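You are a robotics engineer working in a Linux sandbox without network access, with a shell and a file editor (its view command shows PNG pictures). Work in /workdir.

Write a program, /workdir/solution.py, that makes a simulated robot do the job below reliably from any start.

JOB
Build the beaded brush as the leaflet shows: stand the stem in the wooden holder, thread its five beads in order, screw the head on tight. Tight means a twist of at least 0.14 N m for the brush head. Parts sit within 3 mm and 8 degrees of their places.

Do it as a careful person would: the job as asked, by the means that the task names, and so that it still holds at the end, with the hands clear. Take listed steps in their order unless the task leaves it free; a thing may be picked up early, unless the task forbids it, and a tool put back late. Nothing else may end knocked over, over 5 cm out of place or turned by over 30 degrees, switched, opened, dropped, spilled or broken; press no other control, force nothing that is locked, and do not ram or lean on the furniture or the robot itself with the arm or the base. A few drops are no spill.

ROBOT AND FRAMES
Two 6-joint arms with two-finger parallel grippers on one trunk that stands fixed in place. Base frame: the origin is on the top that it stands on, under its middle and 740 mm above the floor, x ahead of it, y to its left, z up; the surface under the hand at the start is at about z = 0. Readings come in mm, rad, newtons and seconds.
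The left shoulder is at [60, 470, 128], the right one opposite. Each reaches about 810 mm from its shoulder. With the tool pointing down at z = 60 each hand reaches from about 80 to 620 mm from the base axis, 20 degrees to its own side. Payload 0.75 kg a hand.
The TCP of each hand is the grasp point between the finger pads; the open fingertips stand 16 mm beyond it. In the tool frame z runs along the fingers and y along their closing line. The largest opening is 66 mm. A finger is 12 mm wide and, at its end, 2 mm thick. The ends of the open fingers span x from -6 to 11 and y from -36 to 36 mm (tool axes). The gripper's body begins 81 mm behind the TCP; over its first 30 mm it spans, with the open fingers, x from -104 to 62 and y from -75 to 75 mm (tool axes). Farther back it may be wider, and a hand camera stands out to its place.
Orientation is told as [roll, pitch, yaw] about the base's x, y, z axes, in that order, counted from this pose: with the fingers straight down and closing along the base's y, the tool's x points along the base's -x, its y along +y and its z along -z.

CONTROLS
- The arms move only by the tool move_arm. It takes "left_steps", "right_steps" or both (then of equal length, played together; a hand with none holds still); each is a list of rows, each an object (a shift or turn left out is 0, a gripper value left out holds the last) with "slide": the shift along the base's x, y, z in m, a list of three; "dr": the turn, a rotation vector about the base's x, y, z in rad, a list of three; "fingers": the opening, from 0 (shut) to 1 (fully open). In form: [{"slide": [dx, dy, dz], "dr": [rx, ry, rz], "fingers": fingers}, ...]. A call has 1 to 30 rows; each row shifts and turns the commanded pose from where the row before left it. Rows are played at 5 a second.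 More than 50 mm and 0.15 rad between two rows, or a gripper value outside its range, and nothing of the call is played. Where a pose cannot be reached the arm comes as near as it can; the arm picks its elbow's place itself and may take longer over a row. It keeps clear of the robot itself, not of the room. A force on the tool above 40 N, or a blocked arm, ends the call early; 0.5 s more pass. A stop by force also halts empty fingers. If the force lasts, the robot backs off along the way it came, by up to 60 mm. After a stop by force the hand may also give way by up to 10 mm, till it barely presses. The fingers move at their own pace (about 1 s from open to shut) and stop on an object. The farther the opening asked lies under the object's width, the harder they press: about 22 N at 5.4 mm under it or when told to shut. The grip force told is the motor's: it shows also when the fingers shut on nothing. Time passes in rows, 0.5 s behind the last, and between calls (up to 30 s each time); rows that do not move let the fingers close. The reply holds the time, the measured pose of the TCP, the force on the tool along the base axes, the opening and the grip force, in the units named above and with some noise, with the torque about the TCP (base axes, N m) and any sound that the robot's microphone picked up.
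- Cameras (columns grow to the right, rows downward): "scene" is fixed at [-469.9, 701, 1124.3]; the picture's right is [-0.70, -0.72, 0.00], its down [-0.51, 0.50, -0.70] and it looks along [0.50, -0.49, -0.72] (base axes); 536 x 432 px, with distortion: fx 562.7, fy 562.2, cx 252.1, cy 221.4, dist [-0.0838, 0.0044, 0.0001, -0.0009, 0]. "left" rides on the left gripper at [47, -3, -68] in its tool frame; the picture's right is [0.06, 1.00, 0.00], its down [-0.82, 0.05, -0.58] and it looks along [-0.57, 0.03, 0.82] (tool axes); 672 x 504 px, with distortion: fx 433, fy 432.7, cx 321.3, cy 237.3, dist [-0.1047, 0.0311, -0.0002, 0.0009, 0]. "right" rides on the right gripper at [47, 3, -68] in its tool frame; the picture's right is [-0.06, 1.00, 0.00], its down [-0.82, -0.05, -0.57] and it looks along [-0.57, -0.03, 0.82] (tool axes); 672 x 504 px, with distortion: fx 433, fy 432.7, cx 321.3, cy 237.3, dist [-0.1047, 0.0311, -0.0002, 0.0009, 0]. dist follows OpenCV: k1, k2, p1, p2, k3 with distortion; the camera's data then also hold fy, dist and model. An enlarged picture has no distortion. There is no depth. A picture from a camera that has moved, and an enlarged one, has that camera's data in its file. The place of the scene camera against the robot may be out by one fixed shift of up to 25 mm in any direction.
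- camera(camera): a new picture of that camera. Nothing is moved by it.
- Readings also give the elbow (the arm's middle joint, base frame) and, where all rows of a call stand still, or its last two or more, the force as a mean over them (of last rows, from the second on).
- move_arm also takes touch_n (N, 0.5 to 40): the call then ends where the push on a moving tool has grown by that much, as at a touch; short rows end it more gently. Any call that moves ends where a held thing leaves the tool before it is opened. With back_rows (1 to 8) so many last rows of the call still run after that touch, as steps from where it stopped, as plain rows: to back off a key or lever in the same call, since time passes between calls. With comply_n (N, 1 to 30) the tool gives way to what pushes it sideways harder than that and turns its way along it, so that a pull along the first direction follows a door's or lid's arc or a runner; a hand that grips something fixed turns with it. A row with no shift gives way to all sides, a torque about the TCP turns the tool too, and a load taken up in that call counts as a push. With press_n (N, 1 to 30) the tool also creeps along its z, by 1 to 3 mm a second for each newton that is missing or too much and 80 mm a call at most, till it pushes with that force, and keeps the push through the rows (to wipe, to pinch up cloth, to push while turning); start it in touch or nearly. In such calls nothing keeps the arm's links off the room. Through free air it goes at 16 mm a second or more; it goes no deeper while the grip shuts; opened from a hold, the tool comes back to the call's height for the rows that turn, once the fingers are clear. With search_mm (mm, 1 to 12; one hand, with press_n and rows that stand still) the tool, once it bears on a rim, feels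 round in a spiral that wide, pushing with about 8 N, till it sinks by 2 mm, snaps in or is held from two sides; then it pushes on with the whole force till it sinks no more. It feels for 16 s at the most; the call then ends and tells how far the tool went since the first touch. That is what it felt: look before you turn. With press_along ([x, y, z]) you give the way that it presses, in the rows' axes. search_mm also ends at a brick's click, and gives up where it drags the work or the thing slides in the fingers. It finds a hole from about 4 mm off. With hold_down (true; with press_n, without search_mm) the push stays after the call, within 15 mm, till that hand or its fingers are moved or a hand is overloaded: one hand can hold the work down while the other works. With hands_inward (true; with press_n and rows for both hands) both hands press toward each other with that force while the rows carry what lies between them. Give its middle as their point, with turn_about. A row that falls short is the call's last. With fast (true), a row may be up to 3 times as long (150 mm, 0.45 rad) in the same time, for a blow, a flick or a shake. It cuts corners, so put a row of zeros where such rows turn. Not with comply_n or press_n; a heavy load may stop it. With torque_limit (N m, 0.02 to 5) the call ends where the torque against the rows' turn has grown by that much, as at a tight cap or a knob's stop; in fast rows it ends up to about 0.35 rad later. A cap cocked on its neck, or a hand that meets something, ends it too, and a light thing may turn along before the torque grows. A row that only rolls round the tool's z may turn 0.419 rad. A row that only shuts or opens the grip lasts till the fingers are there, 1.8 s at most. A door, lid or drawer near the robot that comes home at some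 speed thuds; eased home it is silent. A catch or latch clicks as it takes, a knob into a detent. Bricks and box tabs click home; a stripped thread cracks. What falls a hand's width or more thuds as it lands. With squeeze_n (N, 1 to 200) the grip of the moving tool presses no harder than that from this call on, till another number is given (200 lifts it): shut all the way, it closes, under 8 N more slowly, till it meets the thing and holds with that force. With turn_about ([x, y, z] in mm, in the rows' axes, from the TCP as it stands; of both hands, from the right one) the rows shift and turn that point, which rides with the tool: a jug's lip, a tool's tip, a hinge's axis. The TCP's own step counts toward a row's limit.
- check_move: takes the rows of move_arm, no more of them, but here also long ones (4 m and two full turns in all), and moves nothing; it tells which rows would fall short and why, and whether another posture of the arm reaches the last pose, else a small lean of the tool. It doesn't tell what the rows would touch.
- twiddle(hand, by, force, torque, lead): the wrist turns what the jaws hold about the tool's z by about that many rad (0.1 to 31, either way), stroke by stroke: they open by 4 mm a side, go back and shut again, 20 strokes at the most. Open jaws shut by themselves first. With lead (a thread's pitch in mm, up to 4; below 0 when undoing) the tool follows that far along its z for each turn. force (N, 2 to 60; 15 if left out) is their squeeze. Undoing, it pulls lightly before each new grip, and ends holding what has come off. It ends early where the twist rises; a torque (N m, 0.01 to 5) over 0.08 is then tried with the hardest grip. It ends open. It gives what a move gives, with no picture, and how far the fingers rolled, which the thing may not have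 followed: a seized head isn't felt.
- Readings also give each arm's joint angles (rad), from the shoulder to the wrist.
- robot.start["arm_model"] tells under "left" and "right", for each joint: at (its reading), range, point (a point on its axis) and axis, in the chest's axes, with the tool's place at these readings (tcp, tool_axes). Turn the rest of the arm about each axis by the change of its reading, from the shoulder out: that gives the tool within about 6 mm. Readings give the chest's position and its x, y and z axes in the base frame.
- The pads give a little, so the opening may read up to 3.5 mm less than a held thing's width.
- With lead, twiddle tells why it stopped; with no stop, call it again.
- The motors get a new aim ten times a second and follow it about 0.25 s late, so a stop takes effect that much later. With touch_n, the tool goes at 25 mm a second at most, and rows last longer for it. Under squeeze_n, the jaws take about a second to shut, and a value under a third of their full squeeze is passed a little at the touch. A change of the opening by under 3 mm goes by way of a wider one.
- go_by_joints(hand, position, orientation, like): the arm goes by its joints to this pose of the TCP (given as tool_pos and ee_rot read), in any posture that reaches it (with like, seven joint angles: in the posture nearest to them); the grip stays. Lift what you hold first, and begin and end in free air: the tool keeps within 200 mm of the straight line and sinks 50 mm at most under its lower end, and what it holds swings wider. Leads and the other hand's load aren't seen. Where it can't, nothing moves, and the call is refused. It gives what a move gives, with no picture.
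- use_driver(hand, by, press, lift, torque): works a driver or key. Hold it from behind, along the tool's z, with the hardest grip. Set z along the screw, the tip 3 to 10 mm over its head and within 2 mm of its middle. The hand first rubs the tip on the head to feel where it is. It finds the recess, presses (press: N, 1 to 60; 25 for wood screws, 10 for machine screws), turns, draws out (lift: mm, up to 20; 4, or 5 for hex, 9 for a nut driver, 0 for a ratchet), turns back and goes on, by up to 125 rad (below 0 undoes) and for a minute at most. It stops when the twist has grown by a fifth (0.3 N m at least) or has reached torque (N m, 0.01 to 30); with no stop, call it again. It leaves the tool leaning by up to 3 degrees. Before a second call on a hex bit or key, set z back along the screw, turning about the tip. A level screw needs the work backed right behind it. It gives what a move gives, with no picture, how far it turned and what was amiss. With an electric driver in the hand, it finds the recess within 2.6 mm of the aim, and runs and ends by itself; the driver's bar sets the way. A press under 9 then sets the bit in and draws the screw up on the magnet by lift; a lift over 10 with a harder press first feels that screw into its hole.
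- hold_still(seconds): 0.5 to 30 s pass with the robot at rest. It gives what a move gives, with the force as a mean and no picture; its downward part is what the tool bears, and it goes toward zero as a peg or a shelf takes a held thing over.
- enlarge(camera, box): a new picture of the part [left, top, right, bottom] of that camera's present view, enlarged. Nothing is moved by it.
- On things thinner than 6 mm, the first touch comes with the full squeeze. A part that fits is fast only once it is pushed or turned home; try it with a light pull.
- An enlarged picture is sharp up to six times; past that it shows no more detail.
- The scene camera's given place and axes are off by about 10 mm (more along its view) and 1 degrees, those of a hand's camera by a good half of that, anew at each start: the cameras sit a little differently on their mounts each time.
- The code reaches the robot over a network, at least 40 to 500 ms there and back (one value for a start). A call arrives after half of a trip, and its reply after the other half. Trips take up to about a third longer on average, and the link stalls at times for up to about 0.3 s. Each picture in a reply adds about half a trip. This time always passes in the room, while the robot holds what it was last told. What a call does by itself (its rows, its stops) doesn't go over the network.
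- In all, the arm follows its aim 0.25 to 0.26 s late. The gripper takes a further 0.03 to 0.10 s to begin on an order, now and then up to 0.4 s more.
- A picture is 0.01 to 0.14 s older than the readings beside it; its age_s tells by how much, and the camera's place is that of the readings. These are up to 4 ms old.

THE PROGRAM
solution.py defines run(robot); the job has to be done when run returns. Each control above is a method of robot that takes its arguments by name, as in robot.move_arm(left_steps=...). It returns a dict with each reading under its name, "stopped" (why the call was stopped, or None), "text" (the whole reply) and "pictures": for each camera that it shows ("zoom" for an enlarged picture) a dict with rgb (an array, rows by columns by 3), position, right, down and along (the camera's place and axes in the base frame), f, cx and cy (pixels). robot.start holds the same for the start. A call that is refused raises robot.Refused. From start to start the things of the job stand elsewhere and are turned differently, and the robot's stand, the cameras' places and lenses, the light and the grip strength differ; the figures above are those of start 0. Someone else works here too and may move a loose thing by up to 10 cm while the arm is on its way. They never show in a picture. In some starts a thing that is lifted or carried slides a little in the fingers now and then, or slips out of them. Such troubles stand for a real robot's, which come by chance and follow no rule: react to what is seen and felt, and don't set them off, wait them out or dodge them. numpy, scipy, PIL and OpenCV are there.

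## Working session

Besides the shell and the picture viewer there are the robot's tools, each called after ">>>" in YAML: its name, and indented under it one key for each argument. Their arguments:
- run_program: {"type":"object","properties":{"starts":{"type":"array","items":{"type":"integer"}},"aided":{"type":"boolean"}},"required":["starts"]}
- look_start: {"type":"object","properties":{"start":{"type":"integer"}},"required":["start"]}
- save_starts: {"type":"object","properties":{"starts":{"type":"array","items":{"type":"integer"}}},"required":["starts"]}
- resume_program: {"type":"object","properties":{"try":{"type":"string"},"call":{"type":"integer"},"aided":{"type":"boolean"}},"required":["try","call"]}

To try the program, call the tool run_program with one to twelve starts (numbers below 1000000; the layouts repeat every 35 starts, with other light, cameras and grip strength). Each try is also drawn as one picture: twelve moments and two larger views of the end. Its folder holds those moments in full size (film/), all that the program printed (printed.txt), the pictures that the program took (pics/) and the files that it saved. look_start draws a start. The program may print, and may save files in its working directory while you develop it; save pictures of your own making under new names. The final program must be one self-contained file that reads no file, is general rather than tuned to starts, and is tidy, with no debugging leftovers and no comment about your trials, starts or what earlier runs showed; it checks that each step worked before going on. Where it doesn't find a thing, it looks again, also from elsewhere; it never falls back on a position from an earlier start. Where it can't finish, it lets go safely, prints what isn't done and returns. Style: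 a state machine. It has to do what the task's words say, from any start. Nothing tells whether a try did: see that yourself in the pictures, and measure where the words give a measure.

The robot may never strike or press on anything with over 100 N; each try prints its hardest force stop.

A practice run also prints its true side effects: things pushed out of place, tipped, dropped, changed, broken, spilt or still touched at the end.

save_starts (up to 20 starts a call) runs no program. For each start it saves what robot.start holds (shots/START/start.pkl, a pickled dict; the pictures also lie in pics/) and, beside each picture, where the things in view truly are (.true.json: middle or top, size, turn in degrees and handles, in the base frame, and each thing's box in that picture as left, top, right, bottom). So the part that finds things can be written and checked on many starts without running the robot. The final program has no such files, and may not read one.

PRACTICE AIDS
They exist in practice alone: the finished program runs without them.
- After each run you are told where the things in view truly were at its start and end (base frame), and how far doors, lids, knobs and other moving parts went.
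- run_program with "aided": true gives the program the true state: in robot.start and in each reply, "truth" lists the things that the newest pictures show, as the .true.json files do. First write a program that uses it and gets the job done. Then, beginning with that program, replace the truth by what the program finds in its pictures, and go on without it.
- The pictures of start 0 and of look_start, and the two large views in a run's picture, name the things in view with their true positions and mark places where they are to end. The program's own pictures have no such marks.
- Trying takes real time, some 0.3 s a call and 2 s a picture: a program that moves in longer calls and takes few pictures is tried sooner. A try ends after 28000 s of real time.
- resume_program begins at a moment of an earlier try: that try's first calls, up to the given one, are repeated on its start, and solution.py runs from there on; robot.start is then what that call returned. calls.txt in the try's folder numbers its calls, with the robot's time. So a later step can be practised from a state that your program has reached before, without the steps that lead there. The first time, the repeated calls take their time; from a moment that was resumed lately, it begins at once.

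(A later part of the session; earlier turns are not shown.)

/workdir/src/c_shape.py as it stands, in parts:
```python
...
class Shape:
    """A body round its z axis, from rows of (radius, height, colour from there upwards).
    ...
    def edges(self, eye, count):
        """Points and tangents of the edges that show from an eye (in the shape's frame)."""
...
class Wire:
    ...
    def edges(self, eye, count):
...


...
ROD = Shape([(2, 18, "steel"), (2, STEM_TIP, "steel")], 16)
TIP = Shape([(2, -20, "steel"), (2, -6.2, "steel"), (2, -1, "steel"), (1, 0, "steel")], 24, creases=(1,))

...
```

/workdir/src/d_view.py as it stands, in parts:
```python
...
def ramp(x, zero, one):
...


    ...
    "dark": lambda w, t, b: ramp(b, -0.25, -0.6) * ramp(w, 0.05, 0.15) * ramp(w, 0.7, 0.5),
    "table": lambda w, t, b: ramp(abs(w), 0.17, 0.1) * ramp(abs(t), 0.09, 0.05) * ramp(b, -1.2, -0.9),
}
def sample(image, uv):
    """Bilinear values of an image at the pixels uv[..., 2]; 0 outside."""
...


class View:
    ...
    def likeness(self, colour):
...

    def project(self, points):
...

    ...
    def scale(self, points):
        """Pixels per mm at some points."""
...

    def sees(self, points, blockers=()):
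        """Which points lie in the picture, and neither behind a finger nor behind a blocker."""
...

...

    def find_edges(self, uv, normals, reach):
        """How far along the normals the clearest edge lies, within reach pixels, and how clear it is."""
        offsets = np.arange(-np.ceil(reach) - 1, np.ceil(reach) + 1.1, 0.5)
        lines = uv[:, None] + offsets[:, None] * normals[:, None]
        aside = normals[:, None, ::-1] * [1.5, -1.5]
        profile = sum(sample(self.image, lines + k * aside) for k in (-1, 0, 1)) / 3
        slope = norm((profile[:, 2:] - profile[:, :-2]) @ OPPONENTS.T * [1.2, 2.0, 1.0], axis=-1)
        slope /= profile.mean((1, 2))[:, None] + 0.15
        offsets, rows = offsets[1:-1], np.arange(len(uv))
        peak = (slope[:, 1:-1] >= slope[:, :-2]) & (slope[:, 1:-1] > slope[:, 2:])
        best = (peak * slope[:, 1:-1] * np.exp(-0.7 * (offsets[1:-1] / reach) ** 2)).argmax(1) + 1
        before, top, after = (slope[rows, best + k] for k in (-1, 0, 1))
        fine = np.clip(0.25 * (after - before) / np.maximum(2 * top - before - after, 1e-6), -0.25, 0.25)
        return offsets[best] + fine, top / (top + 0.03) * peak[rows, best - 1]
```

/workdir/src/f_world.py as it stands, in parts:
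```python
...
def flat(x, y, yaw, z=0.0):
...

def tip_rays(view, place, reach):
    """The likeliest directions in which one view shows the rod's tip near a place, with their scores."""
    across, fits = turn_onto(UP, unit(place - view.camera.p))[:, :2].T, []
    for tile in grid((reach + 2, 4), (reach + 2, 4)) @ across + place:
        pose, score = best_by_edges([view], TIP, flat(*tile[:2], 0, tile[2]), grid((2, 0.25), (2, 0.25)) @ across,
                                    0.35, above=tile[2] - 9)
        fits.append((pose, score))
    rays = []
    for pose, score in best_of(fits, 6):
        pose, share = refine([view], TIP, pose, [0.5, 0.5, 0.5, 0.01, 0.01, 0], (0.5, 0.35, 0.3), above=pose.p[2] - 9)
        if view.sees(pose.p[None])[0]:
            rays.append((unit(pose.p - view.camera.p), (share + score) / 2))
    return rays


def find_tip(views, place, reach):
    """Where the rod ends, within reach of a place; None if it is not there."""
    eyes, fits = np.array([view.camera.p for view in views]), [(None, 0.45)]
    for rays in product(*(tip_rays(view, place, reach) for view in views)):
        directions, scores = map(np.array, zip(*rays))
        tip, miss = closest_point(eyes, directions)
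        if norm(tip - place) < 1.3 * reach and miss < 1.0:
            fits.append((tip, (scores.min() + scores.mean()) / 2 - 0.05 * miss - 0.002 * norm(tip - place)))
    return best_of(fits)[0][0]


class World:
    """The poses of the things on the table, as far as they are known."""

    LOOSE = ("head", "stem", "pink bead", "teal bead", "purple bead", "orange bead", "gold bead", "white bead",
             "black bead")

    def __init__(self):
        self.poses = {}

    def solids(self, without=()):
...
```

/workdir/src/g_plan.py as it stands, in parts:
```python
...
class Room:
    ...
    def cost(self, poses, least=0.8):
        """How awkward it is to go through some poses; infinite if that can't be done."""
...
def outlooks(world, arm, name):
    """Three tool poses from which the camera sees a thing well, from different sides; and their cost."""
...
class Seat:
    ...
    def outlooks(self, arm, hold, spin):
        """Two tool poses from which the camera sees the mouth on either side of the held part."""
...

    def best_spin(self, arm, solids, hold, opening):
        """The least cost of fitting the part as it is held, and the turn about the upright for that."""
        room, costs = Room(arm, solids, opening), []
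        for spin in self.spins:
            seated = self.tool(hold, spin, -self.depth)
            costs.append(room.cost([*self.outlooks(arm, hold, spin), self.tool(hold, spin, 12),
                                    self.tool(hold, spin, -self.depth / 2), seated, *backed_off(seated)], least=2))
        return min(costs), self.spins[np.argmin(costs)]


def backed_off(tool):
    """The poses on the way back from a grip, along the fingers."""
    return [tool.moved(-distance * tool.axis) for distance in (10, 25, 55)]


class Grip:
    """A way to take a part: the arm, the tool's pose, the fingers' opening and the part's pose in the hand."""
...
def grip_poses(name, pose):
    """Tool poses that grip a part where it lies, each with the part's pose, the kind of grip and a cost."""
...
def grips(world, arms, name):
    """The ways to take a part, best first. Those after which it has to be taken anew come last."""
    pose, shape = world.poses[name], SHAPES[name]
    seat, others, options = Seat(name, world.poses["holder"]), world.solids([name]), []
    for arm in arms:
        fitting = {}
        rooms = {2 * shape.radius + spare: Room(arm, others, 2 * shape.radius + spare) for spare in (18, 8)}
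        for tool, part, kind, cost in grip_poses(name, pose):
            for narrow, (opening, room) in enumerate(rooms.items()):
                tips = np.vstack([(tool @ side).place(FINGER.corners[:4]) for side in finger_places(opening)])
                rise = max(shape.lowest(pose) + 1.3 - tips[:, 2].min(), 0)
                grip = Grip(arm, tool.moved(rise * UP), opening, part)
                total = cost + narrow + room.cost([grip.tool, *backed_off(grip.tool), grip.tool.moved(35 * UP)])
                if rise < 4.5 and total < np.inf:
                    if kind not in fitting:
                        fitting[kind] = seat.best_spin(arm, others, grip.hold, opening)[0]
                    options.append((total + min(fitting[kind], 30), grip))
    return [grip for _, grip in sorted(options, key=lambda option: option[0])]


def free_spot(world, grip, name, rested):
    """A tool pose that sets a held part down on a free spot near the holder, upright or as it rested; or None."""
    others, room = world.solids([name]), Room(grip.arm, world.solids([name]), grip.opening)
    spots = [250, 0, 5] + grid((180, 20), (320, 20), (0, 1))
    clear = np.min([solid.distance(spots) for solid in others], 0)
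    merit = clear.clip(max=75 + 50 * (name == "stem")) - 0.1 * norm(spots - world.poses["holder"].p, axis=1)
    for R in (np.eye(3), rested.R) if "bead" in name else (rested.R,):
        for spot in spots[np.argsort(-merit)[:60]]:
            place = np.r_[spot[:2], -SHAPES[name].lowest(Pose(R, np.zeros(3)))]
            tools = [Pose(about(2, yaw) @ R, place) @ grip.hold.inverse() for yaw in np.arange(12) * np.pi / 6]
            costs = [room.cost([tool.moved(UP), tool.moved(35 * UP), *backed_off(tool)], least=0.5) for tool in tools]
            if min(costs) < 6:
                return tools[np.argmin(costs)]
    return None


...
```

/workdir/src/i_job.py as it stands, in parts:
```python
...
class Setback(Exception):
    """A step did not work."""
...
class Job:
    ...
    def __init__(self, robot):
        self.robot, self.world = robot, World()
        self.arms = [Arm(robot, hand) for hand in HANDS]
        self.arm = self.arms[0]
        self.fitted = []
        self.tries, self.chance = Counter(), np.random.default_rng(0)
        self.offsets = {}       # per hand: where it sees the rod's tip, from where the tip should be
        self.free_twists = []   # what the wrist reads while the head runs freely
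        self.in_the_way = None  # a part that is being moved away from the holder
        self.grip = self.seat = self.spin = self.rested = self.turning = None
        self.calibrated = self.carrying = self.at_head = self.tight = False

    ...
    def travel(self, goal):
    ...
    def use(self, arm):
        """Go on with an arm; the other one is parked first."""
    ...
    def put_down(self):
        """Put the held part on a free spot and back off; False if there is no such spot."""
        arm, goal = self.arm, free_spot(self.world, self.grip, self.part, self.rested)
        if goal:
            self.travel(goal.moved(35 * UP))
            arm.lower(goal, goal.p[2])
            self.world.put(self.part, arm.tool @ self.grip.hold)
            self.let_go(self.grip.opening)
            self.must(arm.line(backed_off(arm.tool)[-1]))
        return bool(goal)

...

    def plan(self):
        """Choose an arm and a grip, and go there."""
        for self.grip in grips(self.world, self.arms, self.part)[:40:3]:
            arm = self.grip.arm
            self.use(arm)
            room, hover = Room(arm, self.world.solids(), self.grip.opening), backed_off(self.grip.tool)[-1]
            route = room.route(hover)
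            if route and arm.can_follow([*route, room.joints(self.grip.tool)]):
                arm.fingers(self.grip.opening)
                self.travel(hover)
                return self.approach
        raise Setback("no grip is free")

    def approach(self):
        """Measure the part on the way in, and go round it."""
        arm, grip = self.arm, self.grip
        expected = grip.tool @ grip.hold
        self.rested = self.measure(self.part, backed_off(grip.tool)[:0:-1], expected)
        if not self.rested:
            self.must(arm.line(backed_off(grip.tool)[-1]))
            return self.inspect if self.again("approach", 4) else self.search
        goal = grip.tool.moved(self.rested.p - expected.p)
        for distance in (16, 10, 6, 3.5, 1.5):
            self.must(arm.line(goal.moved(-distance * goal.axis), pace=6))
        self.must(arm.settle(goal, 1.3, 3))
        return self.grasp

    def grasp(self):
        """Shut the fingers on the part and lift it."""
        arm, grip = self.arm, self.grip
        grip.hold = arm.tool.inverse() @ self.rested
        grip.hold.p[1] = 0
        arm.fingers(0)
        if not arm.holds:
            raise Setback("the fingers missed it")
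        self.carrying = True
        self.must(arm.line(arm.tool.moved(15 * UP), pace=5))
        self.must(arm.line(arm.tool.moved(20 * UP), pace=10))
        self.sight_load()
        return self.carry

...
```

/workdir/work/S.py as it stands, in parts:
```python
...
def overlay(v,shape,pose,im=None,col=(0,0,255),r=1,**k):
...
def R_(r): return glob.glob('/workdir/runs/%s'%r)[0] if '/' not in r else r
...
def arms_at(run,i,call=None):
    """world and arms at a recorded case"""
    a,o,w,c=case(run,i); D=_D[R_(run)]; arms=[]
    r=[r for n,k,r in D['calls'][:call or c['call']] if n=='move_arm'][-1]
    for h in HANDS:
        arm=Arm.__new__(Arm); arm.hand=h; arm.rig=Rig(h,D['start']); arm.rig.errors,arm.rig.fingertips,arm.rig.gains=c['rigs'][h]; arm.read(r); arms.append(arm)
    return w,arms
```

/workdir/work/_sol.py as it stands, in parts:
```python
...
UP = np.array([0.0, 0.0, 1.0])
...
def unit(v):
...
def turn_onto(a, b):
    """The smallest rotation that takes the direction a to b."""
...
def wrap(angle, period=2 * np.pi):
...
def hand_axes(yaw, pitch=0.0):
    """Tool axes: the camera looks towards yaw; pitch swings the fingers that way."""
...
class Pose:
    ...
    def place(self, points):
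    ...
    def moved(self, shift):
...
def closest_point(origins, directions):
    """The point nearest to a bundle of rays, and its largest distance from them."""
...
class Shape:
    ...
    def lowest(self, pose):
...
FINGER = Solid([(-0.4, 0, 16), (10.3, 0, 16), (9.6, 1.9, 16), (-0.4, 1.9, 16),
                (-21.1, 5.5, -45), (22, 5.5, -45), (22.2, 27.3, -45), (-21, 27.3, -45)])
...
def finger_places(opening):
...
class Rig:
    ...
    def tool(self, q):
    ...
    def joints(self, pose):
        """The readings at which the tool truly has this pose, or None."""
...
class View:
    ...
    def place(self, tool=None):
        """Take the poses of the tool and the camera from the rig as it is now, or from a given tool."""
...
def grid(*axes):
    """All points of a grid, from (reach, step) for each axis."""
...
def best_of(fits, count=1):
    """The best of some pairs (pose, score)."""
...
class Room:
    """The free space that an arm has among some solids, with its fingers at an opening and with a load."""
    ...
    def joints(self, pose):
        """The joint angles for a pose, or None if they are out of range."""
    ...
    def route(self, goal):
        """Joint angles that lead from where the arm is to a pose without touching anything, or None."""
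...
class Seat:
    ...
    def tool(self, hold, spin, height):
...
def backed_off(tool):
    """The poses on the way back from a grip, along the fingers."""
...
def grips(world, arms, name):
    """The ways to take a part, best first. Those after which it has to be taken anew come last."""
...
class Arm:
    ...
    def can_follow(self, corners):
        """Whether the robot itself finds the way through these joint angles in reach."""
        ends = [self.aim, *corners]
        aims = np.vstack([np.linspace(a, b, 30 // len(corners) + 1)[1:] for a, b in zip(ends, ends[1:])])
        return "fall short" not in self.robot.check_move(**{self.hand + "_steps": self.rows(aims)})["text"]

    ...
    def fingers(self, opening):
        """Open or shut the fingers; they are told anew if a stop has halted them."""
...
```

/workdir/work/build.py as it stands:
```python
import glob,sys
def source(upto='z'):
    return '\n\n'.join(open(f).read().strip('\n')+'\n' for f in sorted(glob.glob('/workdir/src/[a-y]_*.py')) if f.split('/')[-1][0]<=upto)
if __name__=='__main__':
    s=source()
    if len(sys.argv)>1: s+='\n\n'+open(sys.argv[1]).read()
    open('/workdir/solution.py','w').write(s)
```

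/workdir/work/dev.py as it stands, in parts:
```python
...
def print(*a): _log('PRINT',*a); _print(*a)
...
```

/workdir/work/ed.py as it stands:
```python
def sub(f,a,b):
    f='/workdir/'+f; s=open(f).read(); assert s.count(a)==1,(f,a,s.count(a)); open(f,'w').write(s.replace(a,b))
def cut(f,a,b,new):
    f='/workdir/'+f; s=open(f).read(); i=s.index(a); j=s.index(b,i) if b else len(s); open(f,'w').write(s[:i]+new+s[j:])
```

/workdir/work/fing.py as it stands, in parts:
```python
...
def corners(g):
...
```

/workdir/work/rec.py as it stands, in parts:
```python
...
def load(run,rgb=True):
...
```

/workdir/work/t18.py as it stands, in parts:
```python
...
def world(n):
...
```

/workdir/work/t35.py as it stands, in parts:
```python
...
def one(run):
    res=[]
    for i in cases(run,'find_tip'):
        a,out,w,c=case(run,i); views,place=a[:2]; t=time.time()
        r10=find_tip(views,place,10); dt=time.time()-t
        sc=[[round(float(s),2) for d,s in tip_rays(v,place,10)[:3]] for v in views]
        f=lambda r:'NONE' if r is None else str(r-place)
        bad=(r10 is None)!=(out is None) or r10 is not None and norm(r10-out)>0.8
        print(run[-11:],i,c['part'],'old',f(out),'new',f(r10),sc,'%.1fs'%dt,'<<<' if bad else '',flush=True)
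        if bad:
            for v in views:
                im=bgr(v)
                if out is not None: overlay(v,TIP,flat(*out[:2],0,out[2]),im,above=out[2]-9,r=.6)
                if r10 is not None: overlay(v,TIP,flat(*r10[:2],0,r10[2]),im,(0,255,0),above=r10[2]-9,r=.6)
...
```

```bash
cd /workdir/work && export OMP_NUM_THREADS=1 OPENBLAS_NUM_THREADS=1 && python3 - <<'EOF'
from ed import *
cut('src/f_world.py','def tip_rays(','class World:','''def tip_rays(view, place, reach):
    """The directions near a place in which a view shows the rod's threaded end best, with their scores."""
    across = turn_onto(UP, unit(place - view.camera.p))[:, :2].T
    places = place + grid((reach, 0.2), (reach, 0.2)) @ across
    shifts = (view.project(places) - view.project(place))[:, None]
    points, tangents = TIP.edges(view.camera.p - place, 48)
    uv, normals = view.across(place + points, tangents)
    inside = view.project(place + grid((1.5, 0.75), (0, 1), (2.4, 0.8)) @ hand_axes(
        np.arctan2(*(place - view.camera.p)[:2]) * -1).T - 3.1 * UP)
    scores = (view.edginess(uv + shifts, normals * 0.25 * view.scale(place)).mean(1)
              * sample(view.likeness("steel"), inside + shifts).mean(1))
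    rays = []
    for _ in range(4):
        away = norm(places - places[scores.argmax()], axis=1)
        tip = np.average(places, 0, (away < 0.7) * (scores - 0.8 * scores.max()).clip(1e-9))
        if view.sees(tip[None])[0]:
            rays.append((unit(tip - view.camera.p), scores.max()))
        scores[away < 1.0] = 0
    return rays


def find_tip(views, place, reach):
    """Where the rod ends, within reach of a place; None if it is not there."""
    eyes, fits = np.array([view.camera.p for view in views]), [(None, 0.3)]
    for rays in product(*(tip_rays(view, place, reach) for view in views)):
        directions, scores = map(np.array, zip(*rays))
        tip, miss = closest_point(eyes, directions)
        if norm(tip - place) < 1.3 * reach and miss < 1.0:
            fits.append((tip, (scores.min() + scores.mean()) / 2 - 0.05 * miss))
    return best_of(fits)[0][0]


''')
sub('src/f_world.py','''    inside = view.project(place + grid((1.5, 0.75), (0, 1), (2.4, 0.8)) @ hand_axes(
        np.arctan2(*(place - view.camera.p)[:2]) * -1).T - 3.1 * UP)
''','''    inside = view.project(place - 3.1 * UP + grid((1, 0.5), (1, 0.5), (2.4, 1.2))[::2])
''')
sub('src/c_shape.py','''TIP = Shape([(2, -20, "steel"), (2, -6.2, "steel"), (2, -1, "steel"), (1, 0, "steel")], 24, creases=(1,))''','''TIP = Shape([(2, -6.2, "steel"), (2, -1, "steel"), (1, 0, "steel")], 24)''')
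sub('src/d_view.py','''    "table": lambda''','''    "steel": lambda w, t, b: (ramp(w, 0.08, 0.18) * ramp(w, 0.58, 0.46) * ramp(abs(t - 0.01), 0.09, 0.05)
                              * ramp(b, -1.1, -0.7)),
    "table": lambda''')
sub('src/d_view.py','''    def find_edges(''','''    def edginess(self, uv, steps):
        """How much more (-1 to 1) the colours change over some steps about these pixels than square to them."""
        across, along = (norm((sample(self.colours, uv + way) - sample(self.colours, uv - way)) * [2, 3, 1], axis=-1)
                         for way in (steps, steps[..., ::-1] * [1, -1]))
        return (across - along) / (across + along + 0.1)

    def find_edges(''')
sub('work/t35.py',"overlay(v,TIP,flat(*out[:2],0,out[2]),im,above=out[2]-9,r=.6)","overlay(v,TIP,flat(*out[:2],0,out[2]),im,r=.6)")
sub('work/t35.py',"norm(r10-out)>0.8","norm(r10-out)>0.6")
sub('work/t35.py',"[:3]] for v in views]","[:2]] for v in views]")
EOF
python3 t35.py '021*' '023*' | sort -k1,1 -k2,2n | sed 's/ bead//' | cut -c1-140
```

```text
/021_start0 15 teal old [-1.43  0.76 -3.16] new [-1.4   0.81 -3.19] [[0.68, 0.31], [0.66, 0.36]] 0.2s 
/021_start0 23 white old [-0.09  5.02 -1.21] new [-0.17  5.08 -1.08] [[0.62, 0.34], [0.61, 0.4]] 0.2s 
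/021_start0 31 pink old [-0.18 -0.49  0.32] new [-0.14 -0.37  0.18] [[0.66, 0.34], [0.67, 0.38]] 0.2s 
/021_start1 15 teal old [-1.04 -0.85 -2.02] new [-0.99 -0.82 -1.99] [[0.67, 0.34], [0.63, 0.39]] 0.2s 
/021_start1 23 white old [ 0.56  0.42 -0.73] new [ 0.53  0.45 -0.43] [[0.69, 0.31], [0.68, 0.41]] 0.1s 
/021_start1 31 pink old [-2.03  2.81 -2.16] new [-2.11  2.8  -2.19] [[0.68, 0.36], [0.66, 0.4]] 0.1s 
/021_start1 39 gold old [-0.01  0.12  0.36] new [0.01 0.24 0.12] [[0.67, 0.31], [0.67, 0.41]] 0.1s 
/021_start1 47 purple old [-0.26 -0.38 -0.41] new [-0.41 -0.27 -0.  ] [[0.64, 0.36], [0.67, 0.34]] 0.1s 
/021_start1 55 head old [-0.31 -0.63  1.28] new [-0.31 -0.64  1.13] [[0.72, 0.48], [0.71, 0.47]] 0.2s 
/021_start2 16 teal old NONE new NONE [[], [0.05]] 0.2s 
/021_start2 18 teal old NONE new NONE [[], []] 0.1s 
/021_start2 20 teal old [-9.85 -6.77 -4.86] new NONE [[0.16], [0.22, 0.17]] 0.1s <<<
/021_start2 29 teal old NONE new NONE [[0.69, 0.31], [0.09, 0.07]] 0.1s 
/021_start2 31 teal old [ 1.05 -0.1  -4.58] new [ 1.06 -0.02 -4.66] [[0.69, 0.31], [0.68, 0.37]] 0.1s 
/021_start2 39 white old [ 1.51  0.93 -4.45] new [ 1.47  0.84 -4.54] [[0.64, 0.28], [0.7, 0.39]] 0.1s 
/021_start2 47 pink old [ 0.95 -1.25 -1.59] new [ 0.82 -1.77 -3.  ] [[0.64, 0.29], [0.34, 0.24]] 0.1s <<<
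/021_start2 55 gold old [-1.24  0.33  0.71] new [-1.26  0.32  0.63] [[0.6, 0.3], [0.66, 0.42]] 0.1s 
/021_start2 63 purple old [ 0.49 -0.53 -0.6 ] new [ 0.48 -0.44 -0.43] [[0.65, 0.3], [0.65, 0.41]] 0.1s 
/021_start2 71 head old [-0.03  0.24  0.46] new [-0.05  0.19  0.28] [[0.77, 0.46], [0.75, 0.48]] 0.1s 
/021_start4 15 teal old [-1.32  0.94 -3.18] new [-1.35  0.97 -3.08] [[0.65, 0.38], [0.68, 0.37]] 0.1s 
/021_start4 23 white old [-0.47 -0.05 -2.6 ] new [-0.43  0.03 -2.67] [[0.67, 0.35], [0.64, 0.3]] 0.1s 
/021_start4 31 pink old [-0.12 -0.22 -0.18] new [-0.06 -0.17 -0.21] [[0.66, 0.37], [0.61, 0.34]] 0.2s 
/021_start4 39 gold old [-0.24 -0.12 -0.29] new [-0.29 -0.12 -0.29] [[0.61, 0.34], [0.66, 0.39]] 0.1s 
/021_start4 47 purple old [ 0.15  0.24 -0.09] new [ 0.17  0.23 -0.1 ] [[0.66, 0.35], [0.63, 0.28]] 0.1s 
/021_start4 55 head old [-0.1   0.32  0.09] new [-0.12  0.3  -0.07] [[0.71, 0.44], [0.72, 0.48]] 0.2s 
/023_start0 20 teal old [-0.77  1.92 -1.78] new [-0.82  1.8  -1.99] [[0.58, 0.31], [0.63, 0.33]] 0.1s 
/023_start0 28 white old [-0.34  0.44  0.2 ] new [-0.3   0.48 -0.02] [[0.65, 0.36], [0.62, 0.42]] 0.1s 
/023_start0 36 pink old [-1.71 -0.16 -2.71] new [-1.68 -0.1  -2.81] [[0.66, 0.38], [0.58, 0.36]] 0.1s 
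/023_start0 44 gold old [ 0.01  0.94 -0.7 ] new [-0.01  0.9  -0.67] [[0.68, 0.4], [0.67, 0.39]] 0.2s 
/023_start0 52 purple old [ 1.24  0.34 -0.82] new [ 1.21  0.33 -0.72] [[0.65, 0.46], [0.66, 0.41]] 0.2s 
/023_start0 60 head old [-0.7  -0.33  0.79] new [-0.72 -0.33  0.63] [[0.74, 0.48], [0.71, 0.47]] 0.2s 
/023_start1 15 teal old [-0.8   0.04 -2.44] new [-0.84 -0.06 -2.06] [[0.63, 0.35], [0.63, 0.26]] 0.1s 
/023_start1 23 white old [-0.1  -1.14  1.38] new [-0.17 -1.12  0.98] [[0.67, 0.33], [0.66, 0.36]] 0.1s 
/023_start1 31 pink old [-3.76  3.3  -0.98] new [-3.73  3.19 -1.23] [[0.62, 0.35], [0.67, 0.43]] 0.1s 
/023_start1 40 gold old [-0.24 -0.56 -0.71] new [-0.26 -0.57 -0.75] [[0.66, 0.37], [0.7, 0.41]] 0.1s 
/023_start1 48 purple old [-0.06 -0.18 -0.28] new [-0.11 -0.14 -0.16] [[0.66, 0.4], [0.7, 0.41]] 0.1s 
/023_start1 56 head old [-0.06  0.7  -0.94] new [-0.11  0.66 -0.94] [[0.74, 0.4], [0.69, 0.46]] 0.2s 
021_start17 15 teal old [ 1.79 -0.76 -3.79] new [ 1.82 -0.76 -3.83] [[0.58, 0.28], [0.49, 0.2]] 0.1s 
021_start17 23 white old [-0.39 -0.97  1.  ] new [-0.34 -0.98  0.94] [[0.6, 0.29], [0.5, 0.22]] 0.1s 
021_start17 31 pink old [-2.63  1.17 -3.09] new [-2.67  1.15 -1.22] [[0.43, 0.37], [0.39, 0.33]] 0.1s <<<
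021_start17 39 gold old [ 3.14 -0.57  2.48] new [ 3.25 -0.43  2.2 ] [[0.58, 0.3], [0.51, 0.24]] 0.1s 
021_start17 47 purple old [-0.16  1.43 -0.31] new [-0.15  1.46 -0.34] [[0.65, 0.33], [0.55, 0.34]] 0.1s 
021_start17 55 head old [ 0.26 -1.41  0.25] new [ 0.29 -1.35  0.03] [[0.66, 0.39], [0.66, 0.43]] 0.1s 
021_start23 15 teal old [-0.42 -1.11 -2.29] new [-0.37 -1.03 -2.47] [[0.71, 0.38], [0.57, 0.3]] 0.1s 
021_start23 23 white old [-0.34 -0.18  0.41] new [-0.32 -0.19  0.35] [[0.7, 0.36], [0.51, 0.3]] 0.1s 
021_start23 31 pink old NONE new NONE [[], []] 0.1s 
021_start23 33 pink old NONE new NONE [[], []] 0.1s 
021_start23 35 pink old NONE new NONE [[], []] 0.1s 
021_start23 37 pink old NONE new NONE [[], []] 0.1s 
021_start23 43 pink old [-0.75 -1.23 -1.93] new [-0.72 -1.22 -2.01] [[0.68, 0.36], [0.57, 0.33]] 0.1s 
021_start23 53 gold old [-0.66  0.91 -2.18] new [-0.64  0.84 -2.27] [[0.62, 0.26], [0.62, 0.33]] 0.1s 
021_start23 61 purple old [-0.15  0.13 -0.18] new [-0.08  0.18 -0.34] [[0.67, 0.34], [0.58, 0.26]] 0.1s 
021_start23 69 head old NONE new NONE [[], []] 0.2s 
021_start23 71 head old NONE new NONE [[], []] 0.2s 
021_start23 73 head old NONE new NONE [[], []] 0.2s 
021_start23 75 head old NONE new NONE [[], []] 0.2s 
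021_start23 81 head old NONE new NONE [[], []] 0.2s 
021_start23 87 head old NONE new NONE [[0.02, 0.01], [0.02, 0.01]] 0.2s 
021_start23 93 head old NONE new NONE [[0.02, 0.01], [0.03, 0.02]] 0.2s 
021_start23 99 head old NONE new NONE [[0.0, 0.0], [0.02, 0.01]] 0.2s 
023_start23 17 teal old [ 0.45  1.94 -1.95] new [ 0.4   1.99 -1.93] [[0.6, 0.31], [0.57, 0.32]] 0.1s 
023_start23 25 white old [-0.52 -1.02 -1.84] new [-0.53 -0.94 -2.13] [[0.69, 0.36], [0.62, 0.31]] 0.1s 
023_start23 33 pink old [-0.01  0.12  0.62] new [ 0.13  0.13 -8.86] [[0.46, 0.44], [0.44, 0.44]] 0.1s <<<
023_start23 41 gold old [ 0.45 -0.37  0.16] new [ 0.41 -0.47 -0.08] [[0.57, 0.29], [0.61, 0.31]] 0.2s 
023_start23 49 purple old [ 0.19  0.06 -0.76] new [ 0.19  0.1  -0.89] [[0.73, 0.4], [0.6, 0.33]] 0.1s 
023_start23 57 head old NONE new NONE [[0.35, 0.33], [0.03, 0.03]] 0.2s 
023_start23 59 head old NONE new NONE [[0.47, 0.34], [0.06, 0.04]] 0.1s 
023_start23 61 head old NONE new NONE [[0.47, 0.36], [0.07, 0.05]] 0.2s 
023_start23 63 head old NONE new NONE [[0.37, 0.34], [0.08, 0.07]] 0.1s 
023_start23 69 head old NONE new [-0.46 -0.15 -1.97] [[0.47, 0.29], [0.31, 0.24]] 0.2s <<<
023_start23 75 head old NONE new [-0.4  -0.54 -1.74] [[0.54, 0.28], [0.38, 0.24]] 0.1s <<<
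023_start23 81 head old [ 0.47  5.98 -5.65] new [-0.33  0.47 -2.29] [[0.57, 0.26], [0.54, 0.26]] 0.1s <<<
023_start23 84 head old [-0.61 -5.42  3.45] new [-0.56 -5.6   3.24] [[0.53, 0.25], [0.6, 0.3]] 0.1s 
023_start33 15 teal old [ 0.57  0.74 -2.82] new [ 0.54  0.68 -2.8 ] [[0.63, 0.28], [0.56, 0.29]] 0.2s 
023_start33 23 white old [-0.11 -0.65 -0.91] new [-0.1  -0.69 -1.19] [[0.73, 0.39], [0.62, 0.38]] 0.2s 
023_start33 31 pink old [ 0.06 -0.58 -0.2 ] new [-0.   -0.58 -0.26] [[0.67, 0.38], [0.64, 0.39]] 0.2s 
023_start33 39 gold old [-0.28  0.54  0.63] new [-0.34  0.55  0.61] [[0.69, 0.37], [0.64, 0.37]] 0.1s 
023_start33 47 purple old [-0.02  0.11 -0.23] new [-0.03  0.01 -0.18] [[0.71, 0.38], [0.63, 0.33]] 0.1s 
023_start33 69 head old NONE new NONE [[0.23, 0.21], [0.38, 0.27]] 0.2s 
023_start33 71 head old NONE new NONE [[0.15, 0.14], [0.4, 0.23]] 0.1s 
023_start33 73 head old NONE new NONE [[0.22, 0.22], [0.2, 0.14]] 0.2s 
023_start33 75 head old NONE new NONE [[0.21, 0.19], [0.19, 0.14]] 0.2s 
023_start33 81 head old NONE new NONE [[0.08, 0.06], [0.59, 0.28]] 0.1s 
023_start33 87 head old NONE new NONE [[0.09, 0.08], [0.6, 0.31]] 0.1s 
023_start33 93 head old NONE new NONE [[0.06, 0.06], [0.57, 0.31]] 0.1s 
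```

View /workdir/work/s0.png

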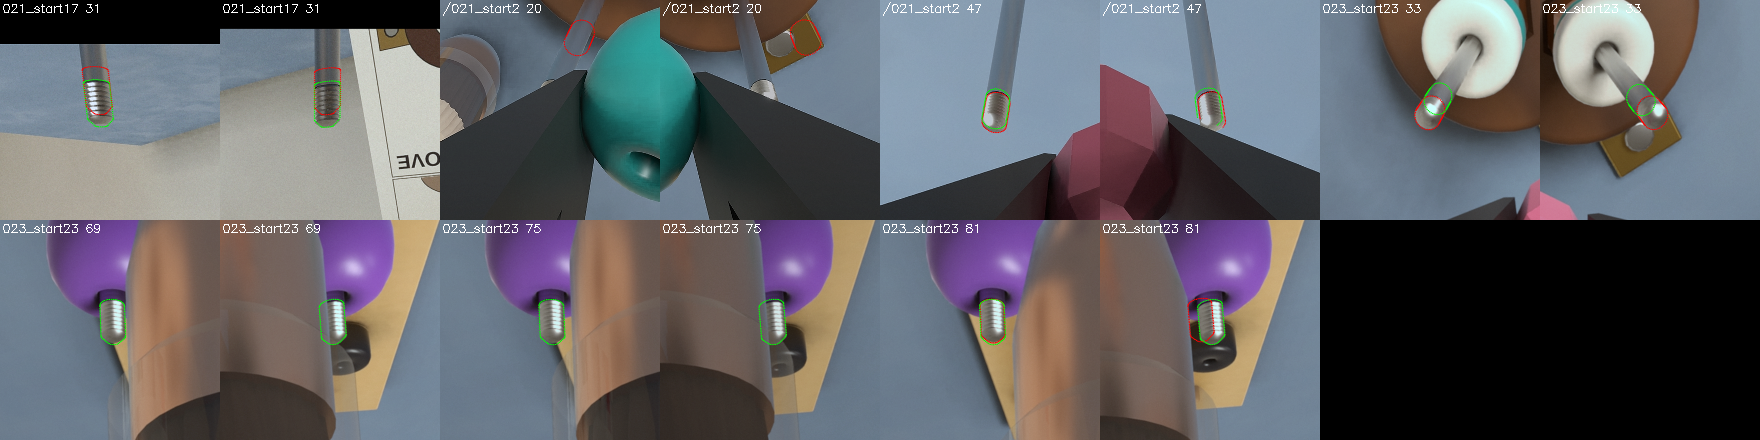

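```bash
cd /workdir/work && export OMP_NUM_THREADS=1 OPENBLAS_NUM_THREADS=1 && python3 - <<'EOF'
from ed import *
sub('src/f_world.py','/ 2 - 0.05 * miss))','/ 2 - 0.05 * miss - 0.008 * norm(tip - place)))')
EOF
cat > t38.py <<'EOF'
from S import *
run='023_start33'; D=load(R_(run),False)
for i,(n,k,r) in enumerate(D['calls']):
    if n=='check_move' and 'fall short' in r['text']: print(i,r['text'][:420].replace('\n',' | '))
w,arms=arms_at(run,51,456)
G=grips(w,arms,'head')
for g in G:
    room=Room(g.arm,w.solids(),g.opening); r=room.route(backed_off(g.tool)[-1])
    print(g.arm.hand,g.hold.p,g.arm.rig.joints(g.tool),g.tool.axis,r and len(r))
EOF
python3 t38.py; grep -c . /dev/null; grep -l "no free way\|no grip" ../runs/02[13]*/log.txt
```

```text
450 left hand would fall short: row 30 (row 30: the arm would meet the robot's body; short by 6.0 mm and 0.0 rad; no clear posture reaches the last pose from here; it does with the tool turned by [0.244, 0.017, -0.105] rad about the base axes)
453 right hand would fall short: row 27, 28, 29, 30 (row 27: the arm would meet the robot's body; short by 7.0 mm and 0.0 rad; no clear posture reaches the last pose from here)
454 right hand would fall short: row 27, 28, 29, 30 (row 27: the arm would meet the robot's body; short by 6.0 mm and 0.0 rad; no clear posture reaches the last pose from here)
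457 left hand would fall short: row 28, 29, 30 (row 28: the arm would meet the robot's body; short by 4.0 mm and 0.0 rad; no clear posture reaches the last pose from here; it does with the tool turned by [0.244, 0.384, -0.279] rad about the base axes)
477 left hand would fall short: row 30 (row 30: the arm would meet the robot's body; short by 6.0 mm and 0.0 rad; no clear posture reaches the last pose from here; it does with the tool turned by [0.157, 0.192, -0.087] rad about the base axes)
480 right hand would fall short: row 27, 28, 29, 30 (row 27: the arm would meet the robot's body; short by 7.0 mm and 0.0 rad; no clear posture reaches the last pose from here)
481 right hand would fall short: row 27, 28, 29, 30 (row 27: the arm would meet the robot's body; short by 6.0 mm and 0.0 rad; no clear posture reaches the last pose from here)
484 left hand would fall short: row 28, 29, 30 (row 28: the arm would meet the robot's body; short by 4.0 mm and 0.0 rad; no clear posture reaches the last pose from here; it does with the tool turned by [0.244, 0.367, -0.279] rad about the base axes)
504 left hand would fall short: row 30 (row 30: the arm would meet the robot's body; short by 4.0 mm and 0.0 rad; no clear posture reaches the last pose from here; it does with the tool turned by [0.157, 0.192, -0.087] rad about the base axes)
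507 right hand would fall short: row 27, 28, 29, 30 (row 27: the arm would meet the robot's body; short by 7.0 mm and 0.0 rad; no clear posture reaches the last pose from here)
508 right hand would fall short: row 27, 28, 29, 30 (row 27: the arm would meet the robot's body; short by 7.0 mm and 0.0 rad; no clear posture reaches the last pose from here)
511 left hand would fall short: row 28, 29, 30 (row 28: the arm would meet the robot's body; short by 4.0 mm and 0.0 rad; no clear posture reaches the last pose from here; it does with the tool turned by [0.244, 0.384, -0.279] rad about the base axes)
575 left hand would fall short: row 29, 30 (row 29: the arm would meet the robot's body; short by 5.0 mm and 0.0 rad; no clear posture reaches the last pose from here; it does with the tool turned by [-0.052, 0.524, -0.017] rad about the base axes)
578 right hand would fall short: row 27, 28, 29, 30 (row 27: the arm would meet the robot's body; short by 7.0 mm and 0.0 rad; no clear posture reaches the last pose from here)
579 right hand would fall short: row 27, 28, 29, 30 (row 27: the arm would meet the robot's body; short by 7.0 mm and 0.0 rad; no clear posture reaches the last pose from here)
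582 left hand would fall short: row 28, 29, 30 (row 28: the arm would meet the robot's body; short by 4.0 mm and 0.0 rad; no clear posture reaches the last pose from here; it does with the tool turned by [0.244, 0.384, -0.279] rad about the base axes)
649 left hand would fall short: row 29, 30 (row 29: the arm would meet the robot's body; short by 4.0 mm and 0.0 rad; no clear posture reaches the last pose from here; it does with the tool turned by [-0.052, 0.524, -0.017] rad about the base axes)
652 right hand would fall short: row 27, 28, 29, 30 (row 27: the arm would meet the robot's body; short by 7.0 mm and 0.0 rad; no clear posture reaches the last pose from here)
left [-14.21   0.05  15.4 ] [ 1.36  0.59  1.45  0.46  1.18 -1.11] [-0.37 -0.04 -0.93] 1
left [-13.86   0.38  16.6 ] [ 1.36  0.59  1.45  0.46  1.18 -1.11] [-0.37 -0.04 -0.93] 1
right [-14.21   0.05  15.4 ] [ 1.38  0.55  1.52  0.37  1.21 -2.77] [-0.37 -0.04 -0.93] 2
right [-13.86   0.38  16.6 ] [ 1.38  0.55  1.52  0.37  1.21 -2.76] [-0.37 -0.04 -0.93] 2
left [-11.99   0.22  20.29] [ 1.28  0.53  1.63  0.75  1.02 -1.37] [-0.51 -0.23 -0.83] 1
left [-11.35   0.55  21.36] [ 1.28  0.53  1.63  0.74  1.02 -1.37] [-0.51 -0.23 -0.83] 1
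right [-11.99   0.22  20.29] [ 1.34  0.72  1.28  0.43  1.53 -2.78] [-0.51 -0.23 -0.83] 1
right [-11.35   0.55  21.36] [ 1.34  0.72  1.28  0.43  1.53 -2.78] [-0.51 -0.23 -0.83] 1
left [-12.4   -0.    19.59] [ 1.34  0.42  1.81  0.73  0.71 -1.48] [-0.34 -0.38 -0.86] 1
left [-2.53  0.2  14.68] [ 1.3   0.55  1.6   0.74  1.02 -1.35] [-0.51 -0.23 -0.83] 1
right [-2.53  0.2  14.68] [ 1.35  0.69  1.34  0.44  1.5  -2.79] [-0.51 -0.23 -0.83] 2
right [-12.4   -0.    19.59] [ 1.42  0.8   1.11  0.26  1.68 -2.56] [-0.34 -0.38 -0.86] 1
0
../runs/021_start0/log.txt
../runs/021_start1/log.txt
../runs/023_start33/log.txt
```

```bash
cd /workdir/work && export OMP_NUM_THREADS=1 OPENBLAS_NUM_THREADS=1 && cat > t39.py <<'EOF'
from S import *
from collections import Counter
import re
C=Counter()
for run in sorted(glob.glob('/workdir/runs/0[12][0-9]*')):
    try: D=load(run,False)
    except Exception as e: continue
    for i,(n,k,r) in enumerate(D['calls']):
        if n=='move_arm':
            for l in r['text'].split('\n'):
                if not re.match(r'(time_s|left_|right_|chest|truth)',l): C[re.sub(r'[-\d.]+','#',l)[:230]]+=1
for k,v in C.most_common(30): print(v,k)
EOF
python3 t39.py
```

```text
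5491 right joints allow a turn about the tool's z of: [#, #]
2220 left joints allow a turn about the tool's z of: [#, #]
45 stops so far: #, the hardest at # N
7 stopped in row # (right hand): the torque grew by the amount asked; the commanded pose is now the measured one
6 left hand out of reach, approached as far as the arm can: row # (row #: the arm is stretched; short by # mm and # rad)
2 right hand out of reach, approached as far as the arm can: row # (row #: the arm would meet the robot's body; short by # mm and # rad)
1 right hand out of reach, approached as far as the arm can: row # (row #: the arm is stretched; short by # mm and # rad)
1 left hand out of reach, approached as far as the arm can: row # (row #: joint # at its end (# is at the shoulder); short by # mm and # rad)
1 stopped in row # (left hand): the force on the tool passed its limit at # N (the readings are from after the stop); the commanded pose is now the measured one
1 left hand out of reach, approached as far as the arm can: row # (row #: the arm would meet the robot's body; short by # mm and # rad)
```

```bash
cd /workdir/work && export OMP_NUM_THREADS=1 OPENBLAS_NUM_THREADS=1 && python3 - <<'EOF'
from ed import *
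cut('src/g_plan.py','    def best_spin(','def backed_off(','''    def best_spin(self, arm, solids, hold, opening, tried=()):
        """The least cost of fitting the part as it is held, and the turn about the upright for that."""
        room, costs = Room(arm, solids, opening), []
        for spin in self.spins:
            seated = self.tool(hold, spin, -self.depth)
            poses = [*self.outlooks(arm, hold, spin), self.tool(hold, spin, 12),
                     self.tool(hold, spin, -self.depth / 2), seated, *backed_off(seated)]
            costs.append(room.cost(poses, least=2) + 2 * ramp(abs(wrap(spin - np.array(tried))), 0.5, 0).sum())
        return min(costs), self.spins[np.argmin(costs)]


''')
cut('src/g_plan.py','''        for tool, part, kind, cost in grip_poses''','def free_spot(','''        for tool, part, kind, cost in grip_poses(name, pose):
            ways = [(np.inf, None)]
            for narrow, (opening, room) in enumerate(rooms.items()):
                tips = np.vstack([(tool @ side).place(FINGER.corners[:4]) for side in finger_places(opening)])
                rise = max(shape.lowest(pose) + 1.3 - tips[:, 2].min(), 0)
                grip = Grip(arm, tool.moved(rise * UP), opening, part)
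                if rise < 4.5:
                    ways.append((narrow + room.cost([grip.tool, *backed_off(grip.tool), grip.tool.moved(35 * UP)]), grip))
            tightness, grip = min(ways, key=lambda way: way[0])
            if grip:
                if kind not in fitting:
                    fitting[kind] = seat.best_spin(arm, others, grip.hold, grip.opening)[0]
                options.append((cost + tightness + min(fitting[kind], 30), grip))
    return [grip for _, grip in sorted(options, key=lambda option: option[0])]


''')
cut('src/i_job.py','    def plan(self):','    def approach(','''    def plan(self):
        """Choose an arm and a grip, and go there. If need be, the hand may stay a little short of the grip."""
        options = grips(self.world, self.arms, self.part)
        for short, self.grip in product((0, 4), options[:12] + options[12:60:4]):
            arm, tool = self.grip.arm, self.grip.tool
            self.use(arm)
            room, hover = Room(arm, self.world.solids(), self.grip.opening), backed_off(tool)[-1]
            route = room.route(hover)
            if route and arm.can_follow([*route, arm.rig.joints(tool.moved(-short * tool.axis))]):
                arm.fingers(self.grip.opening)
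                self.travel(hover)
                return self.approach
        raise Setback("no grip is free")

''')
sub('src/i_job.py','''        self.carrying = True
''','''        self.carrying, self.tried_spins = True, []
''')
sub('src/i_job.py','''                                              self.grip.opening)
''','''                                              self.grip.opening, self.tried_spins)
        self.tried_spins.append(self.spin)
''')
sub('src/i_job.py','''        self.in_the_way = None  #''','''        self.tried_spins = []   # how the held part has been turned on its ways to the seat
        self.in_the_way = None  #''')
EOF
python3 t18.py 23 33 30; cd .. && python3 work/build.py work/dev.py
```

```text
23 e3(head)  [175] r0.5/7 [174] l0.6/24 [60] r0.4/11 [98] r0.0/6 [343] l0.6/23 [79] r0.4/17 [244] r0.6/18 roll [5.6, 0.0] t8
33 e2(blac)  [201] r0.5/7 [362] l0.6/30 [141] r0.4/27 [387] l0.4/30 [390] l0.4/30 [179] r0.4/18 [136] l1.9/6 roll [5.6, 0.0] t7
30 e2(gold)  [209] r0.5/7 [111] r0.4/14 [190] r0.4/28 [239] r0.4/23 [81] r0.4/18 [166] l0.4/10 [110] l1.6/17 roll [5.6, 0.0] t8
```

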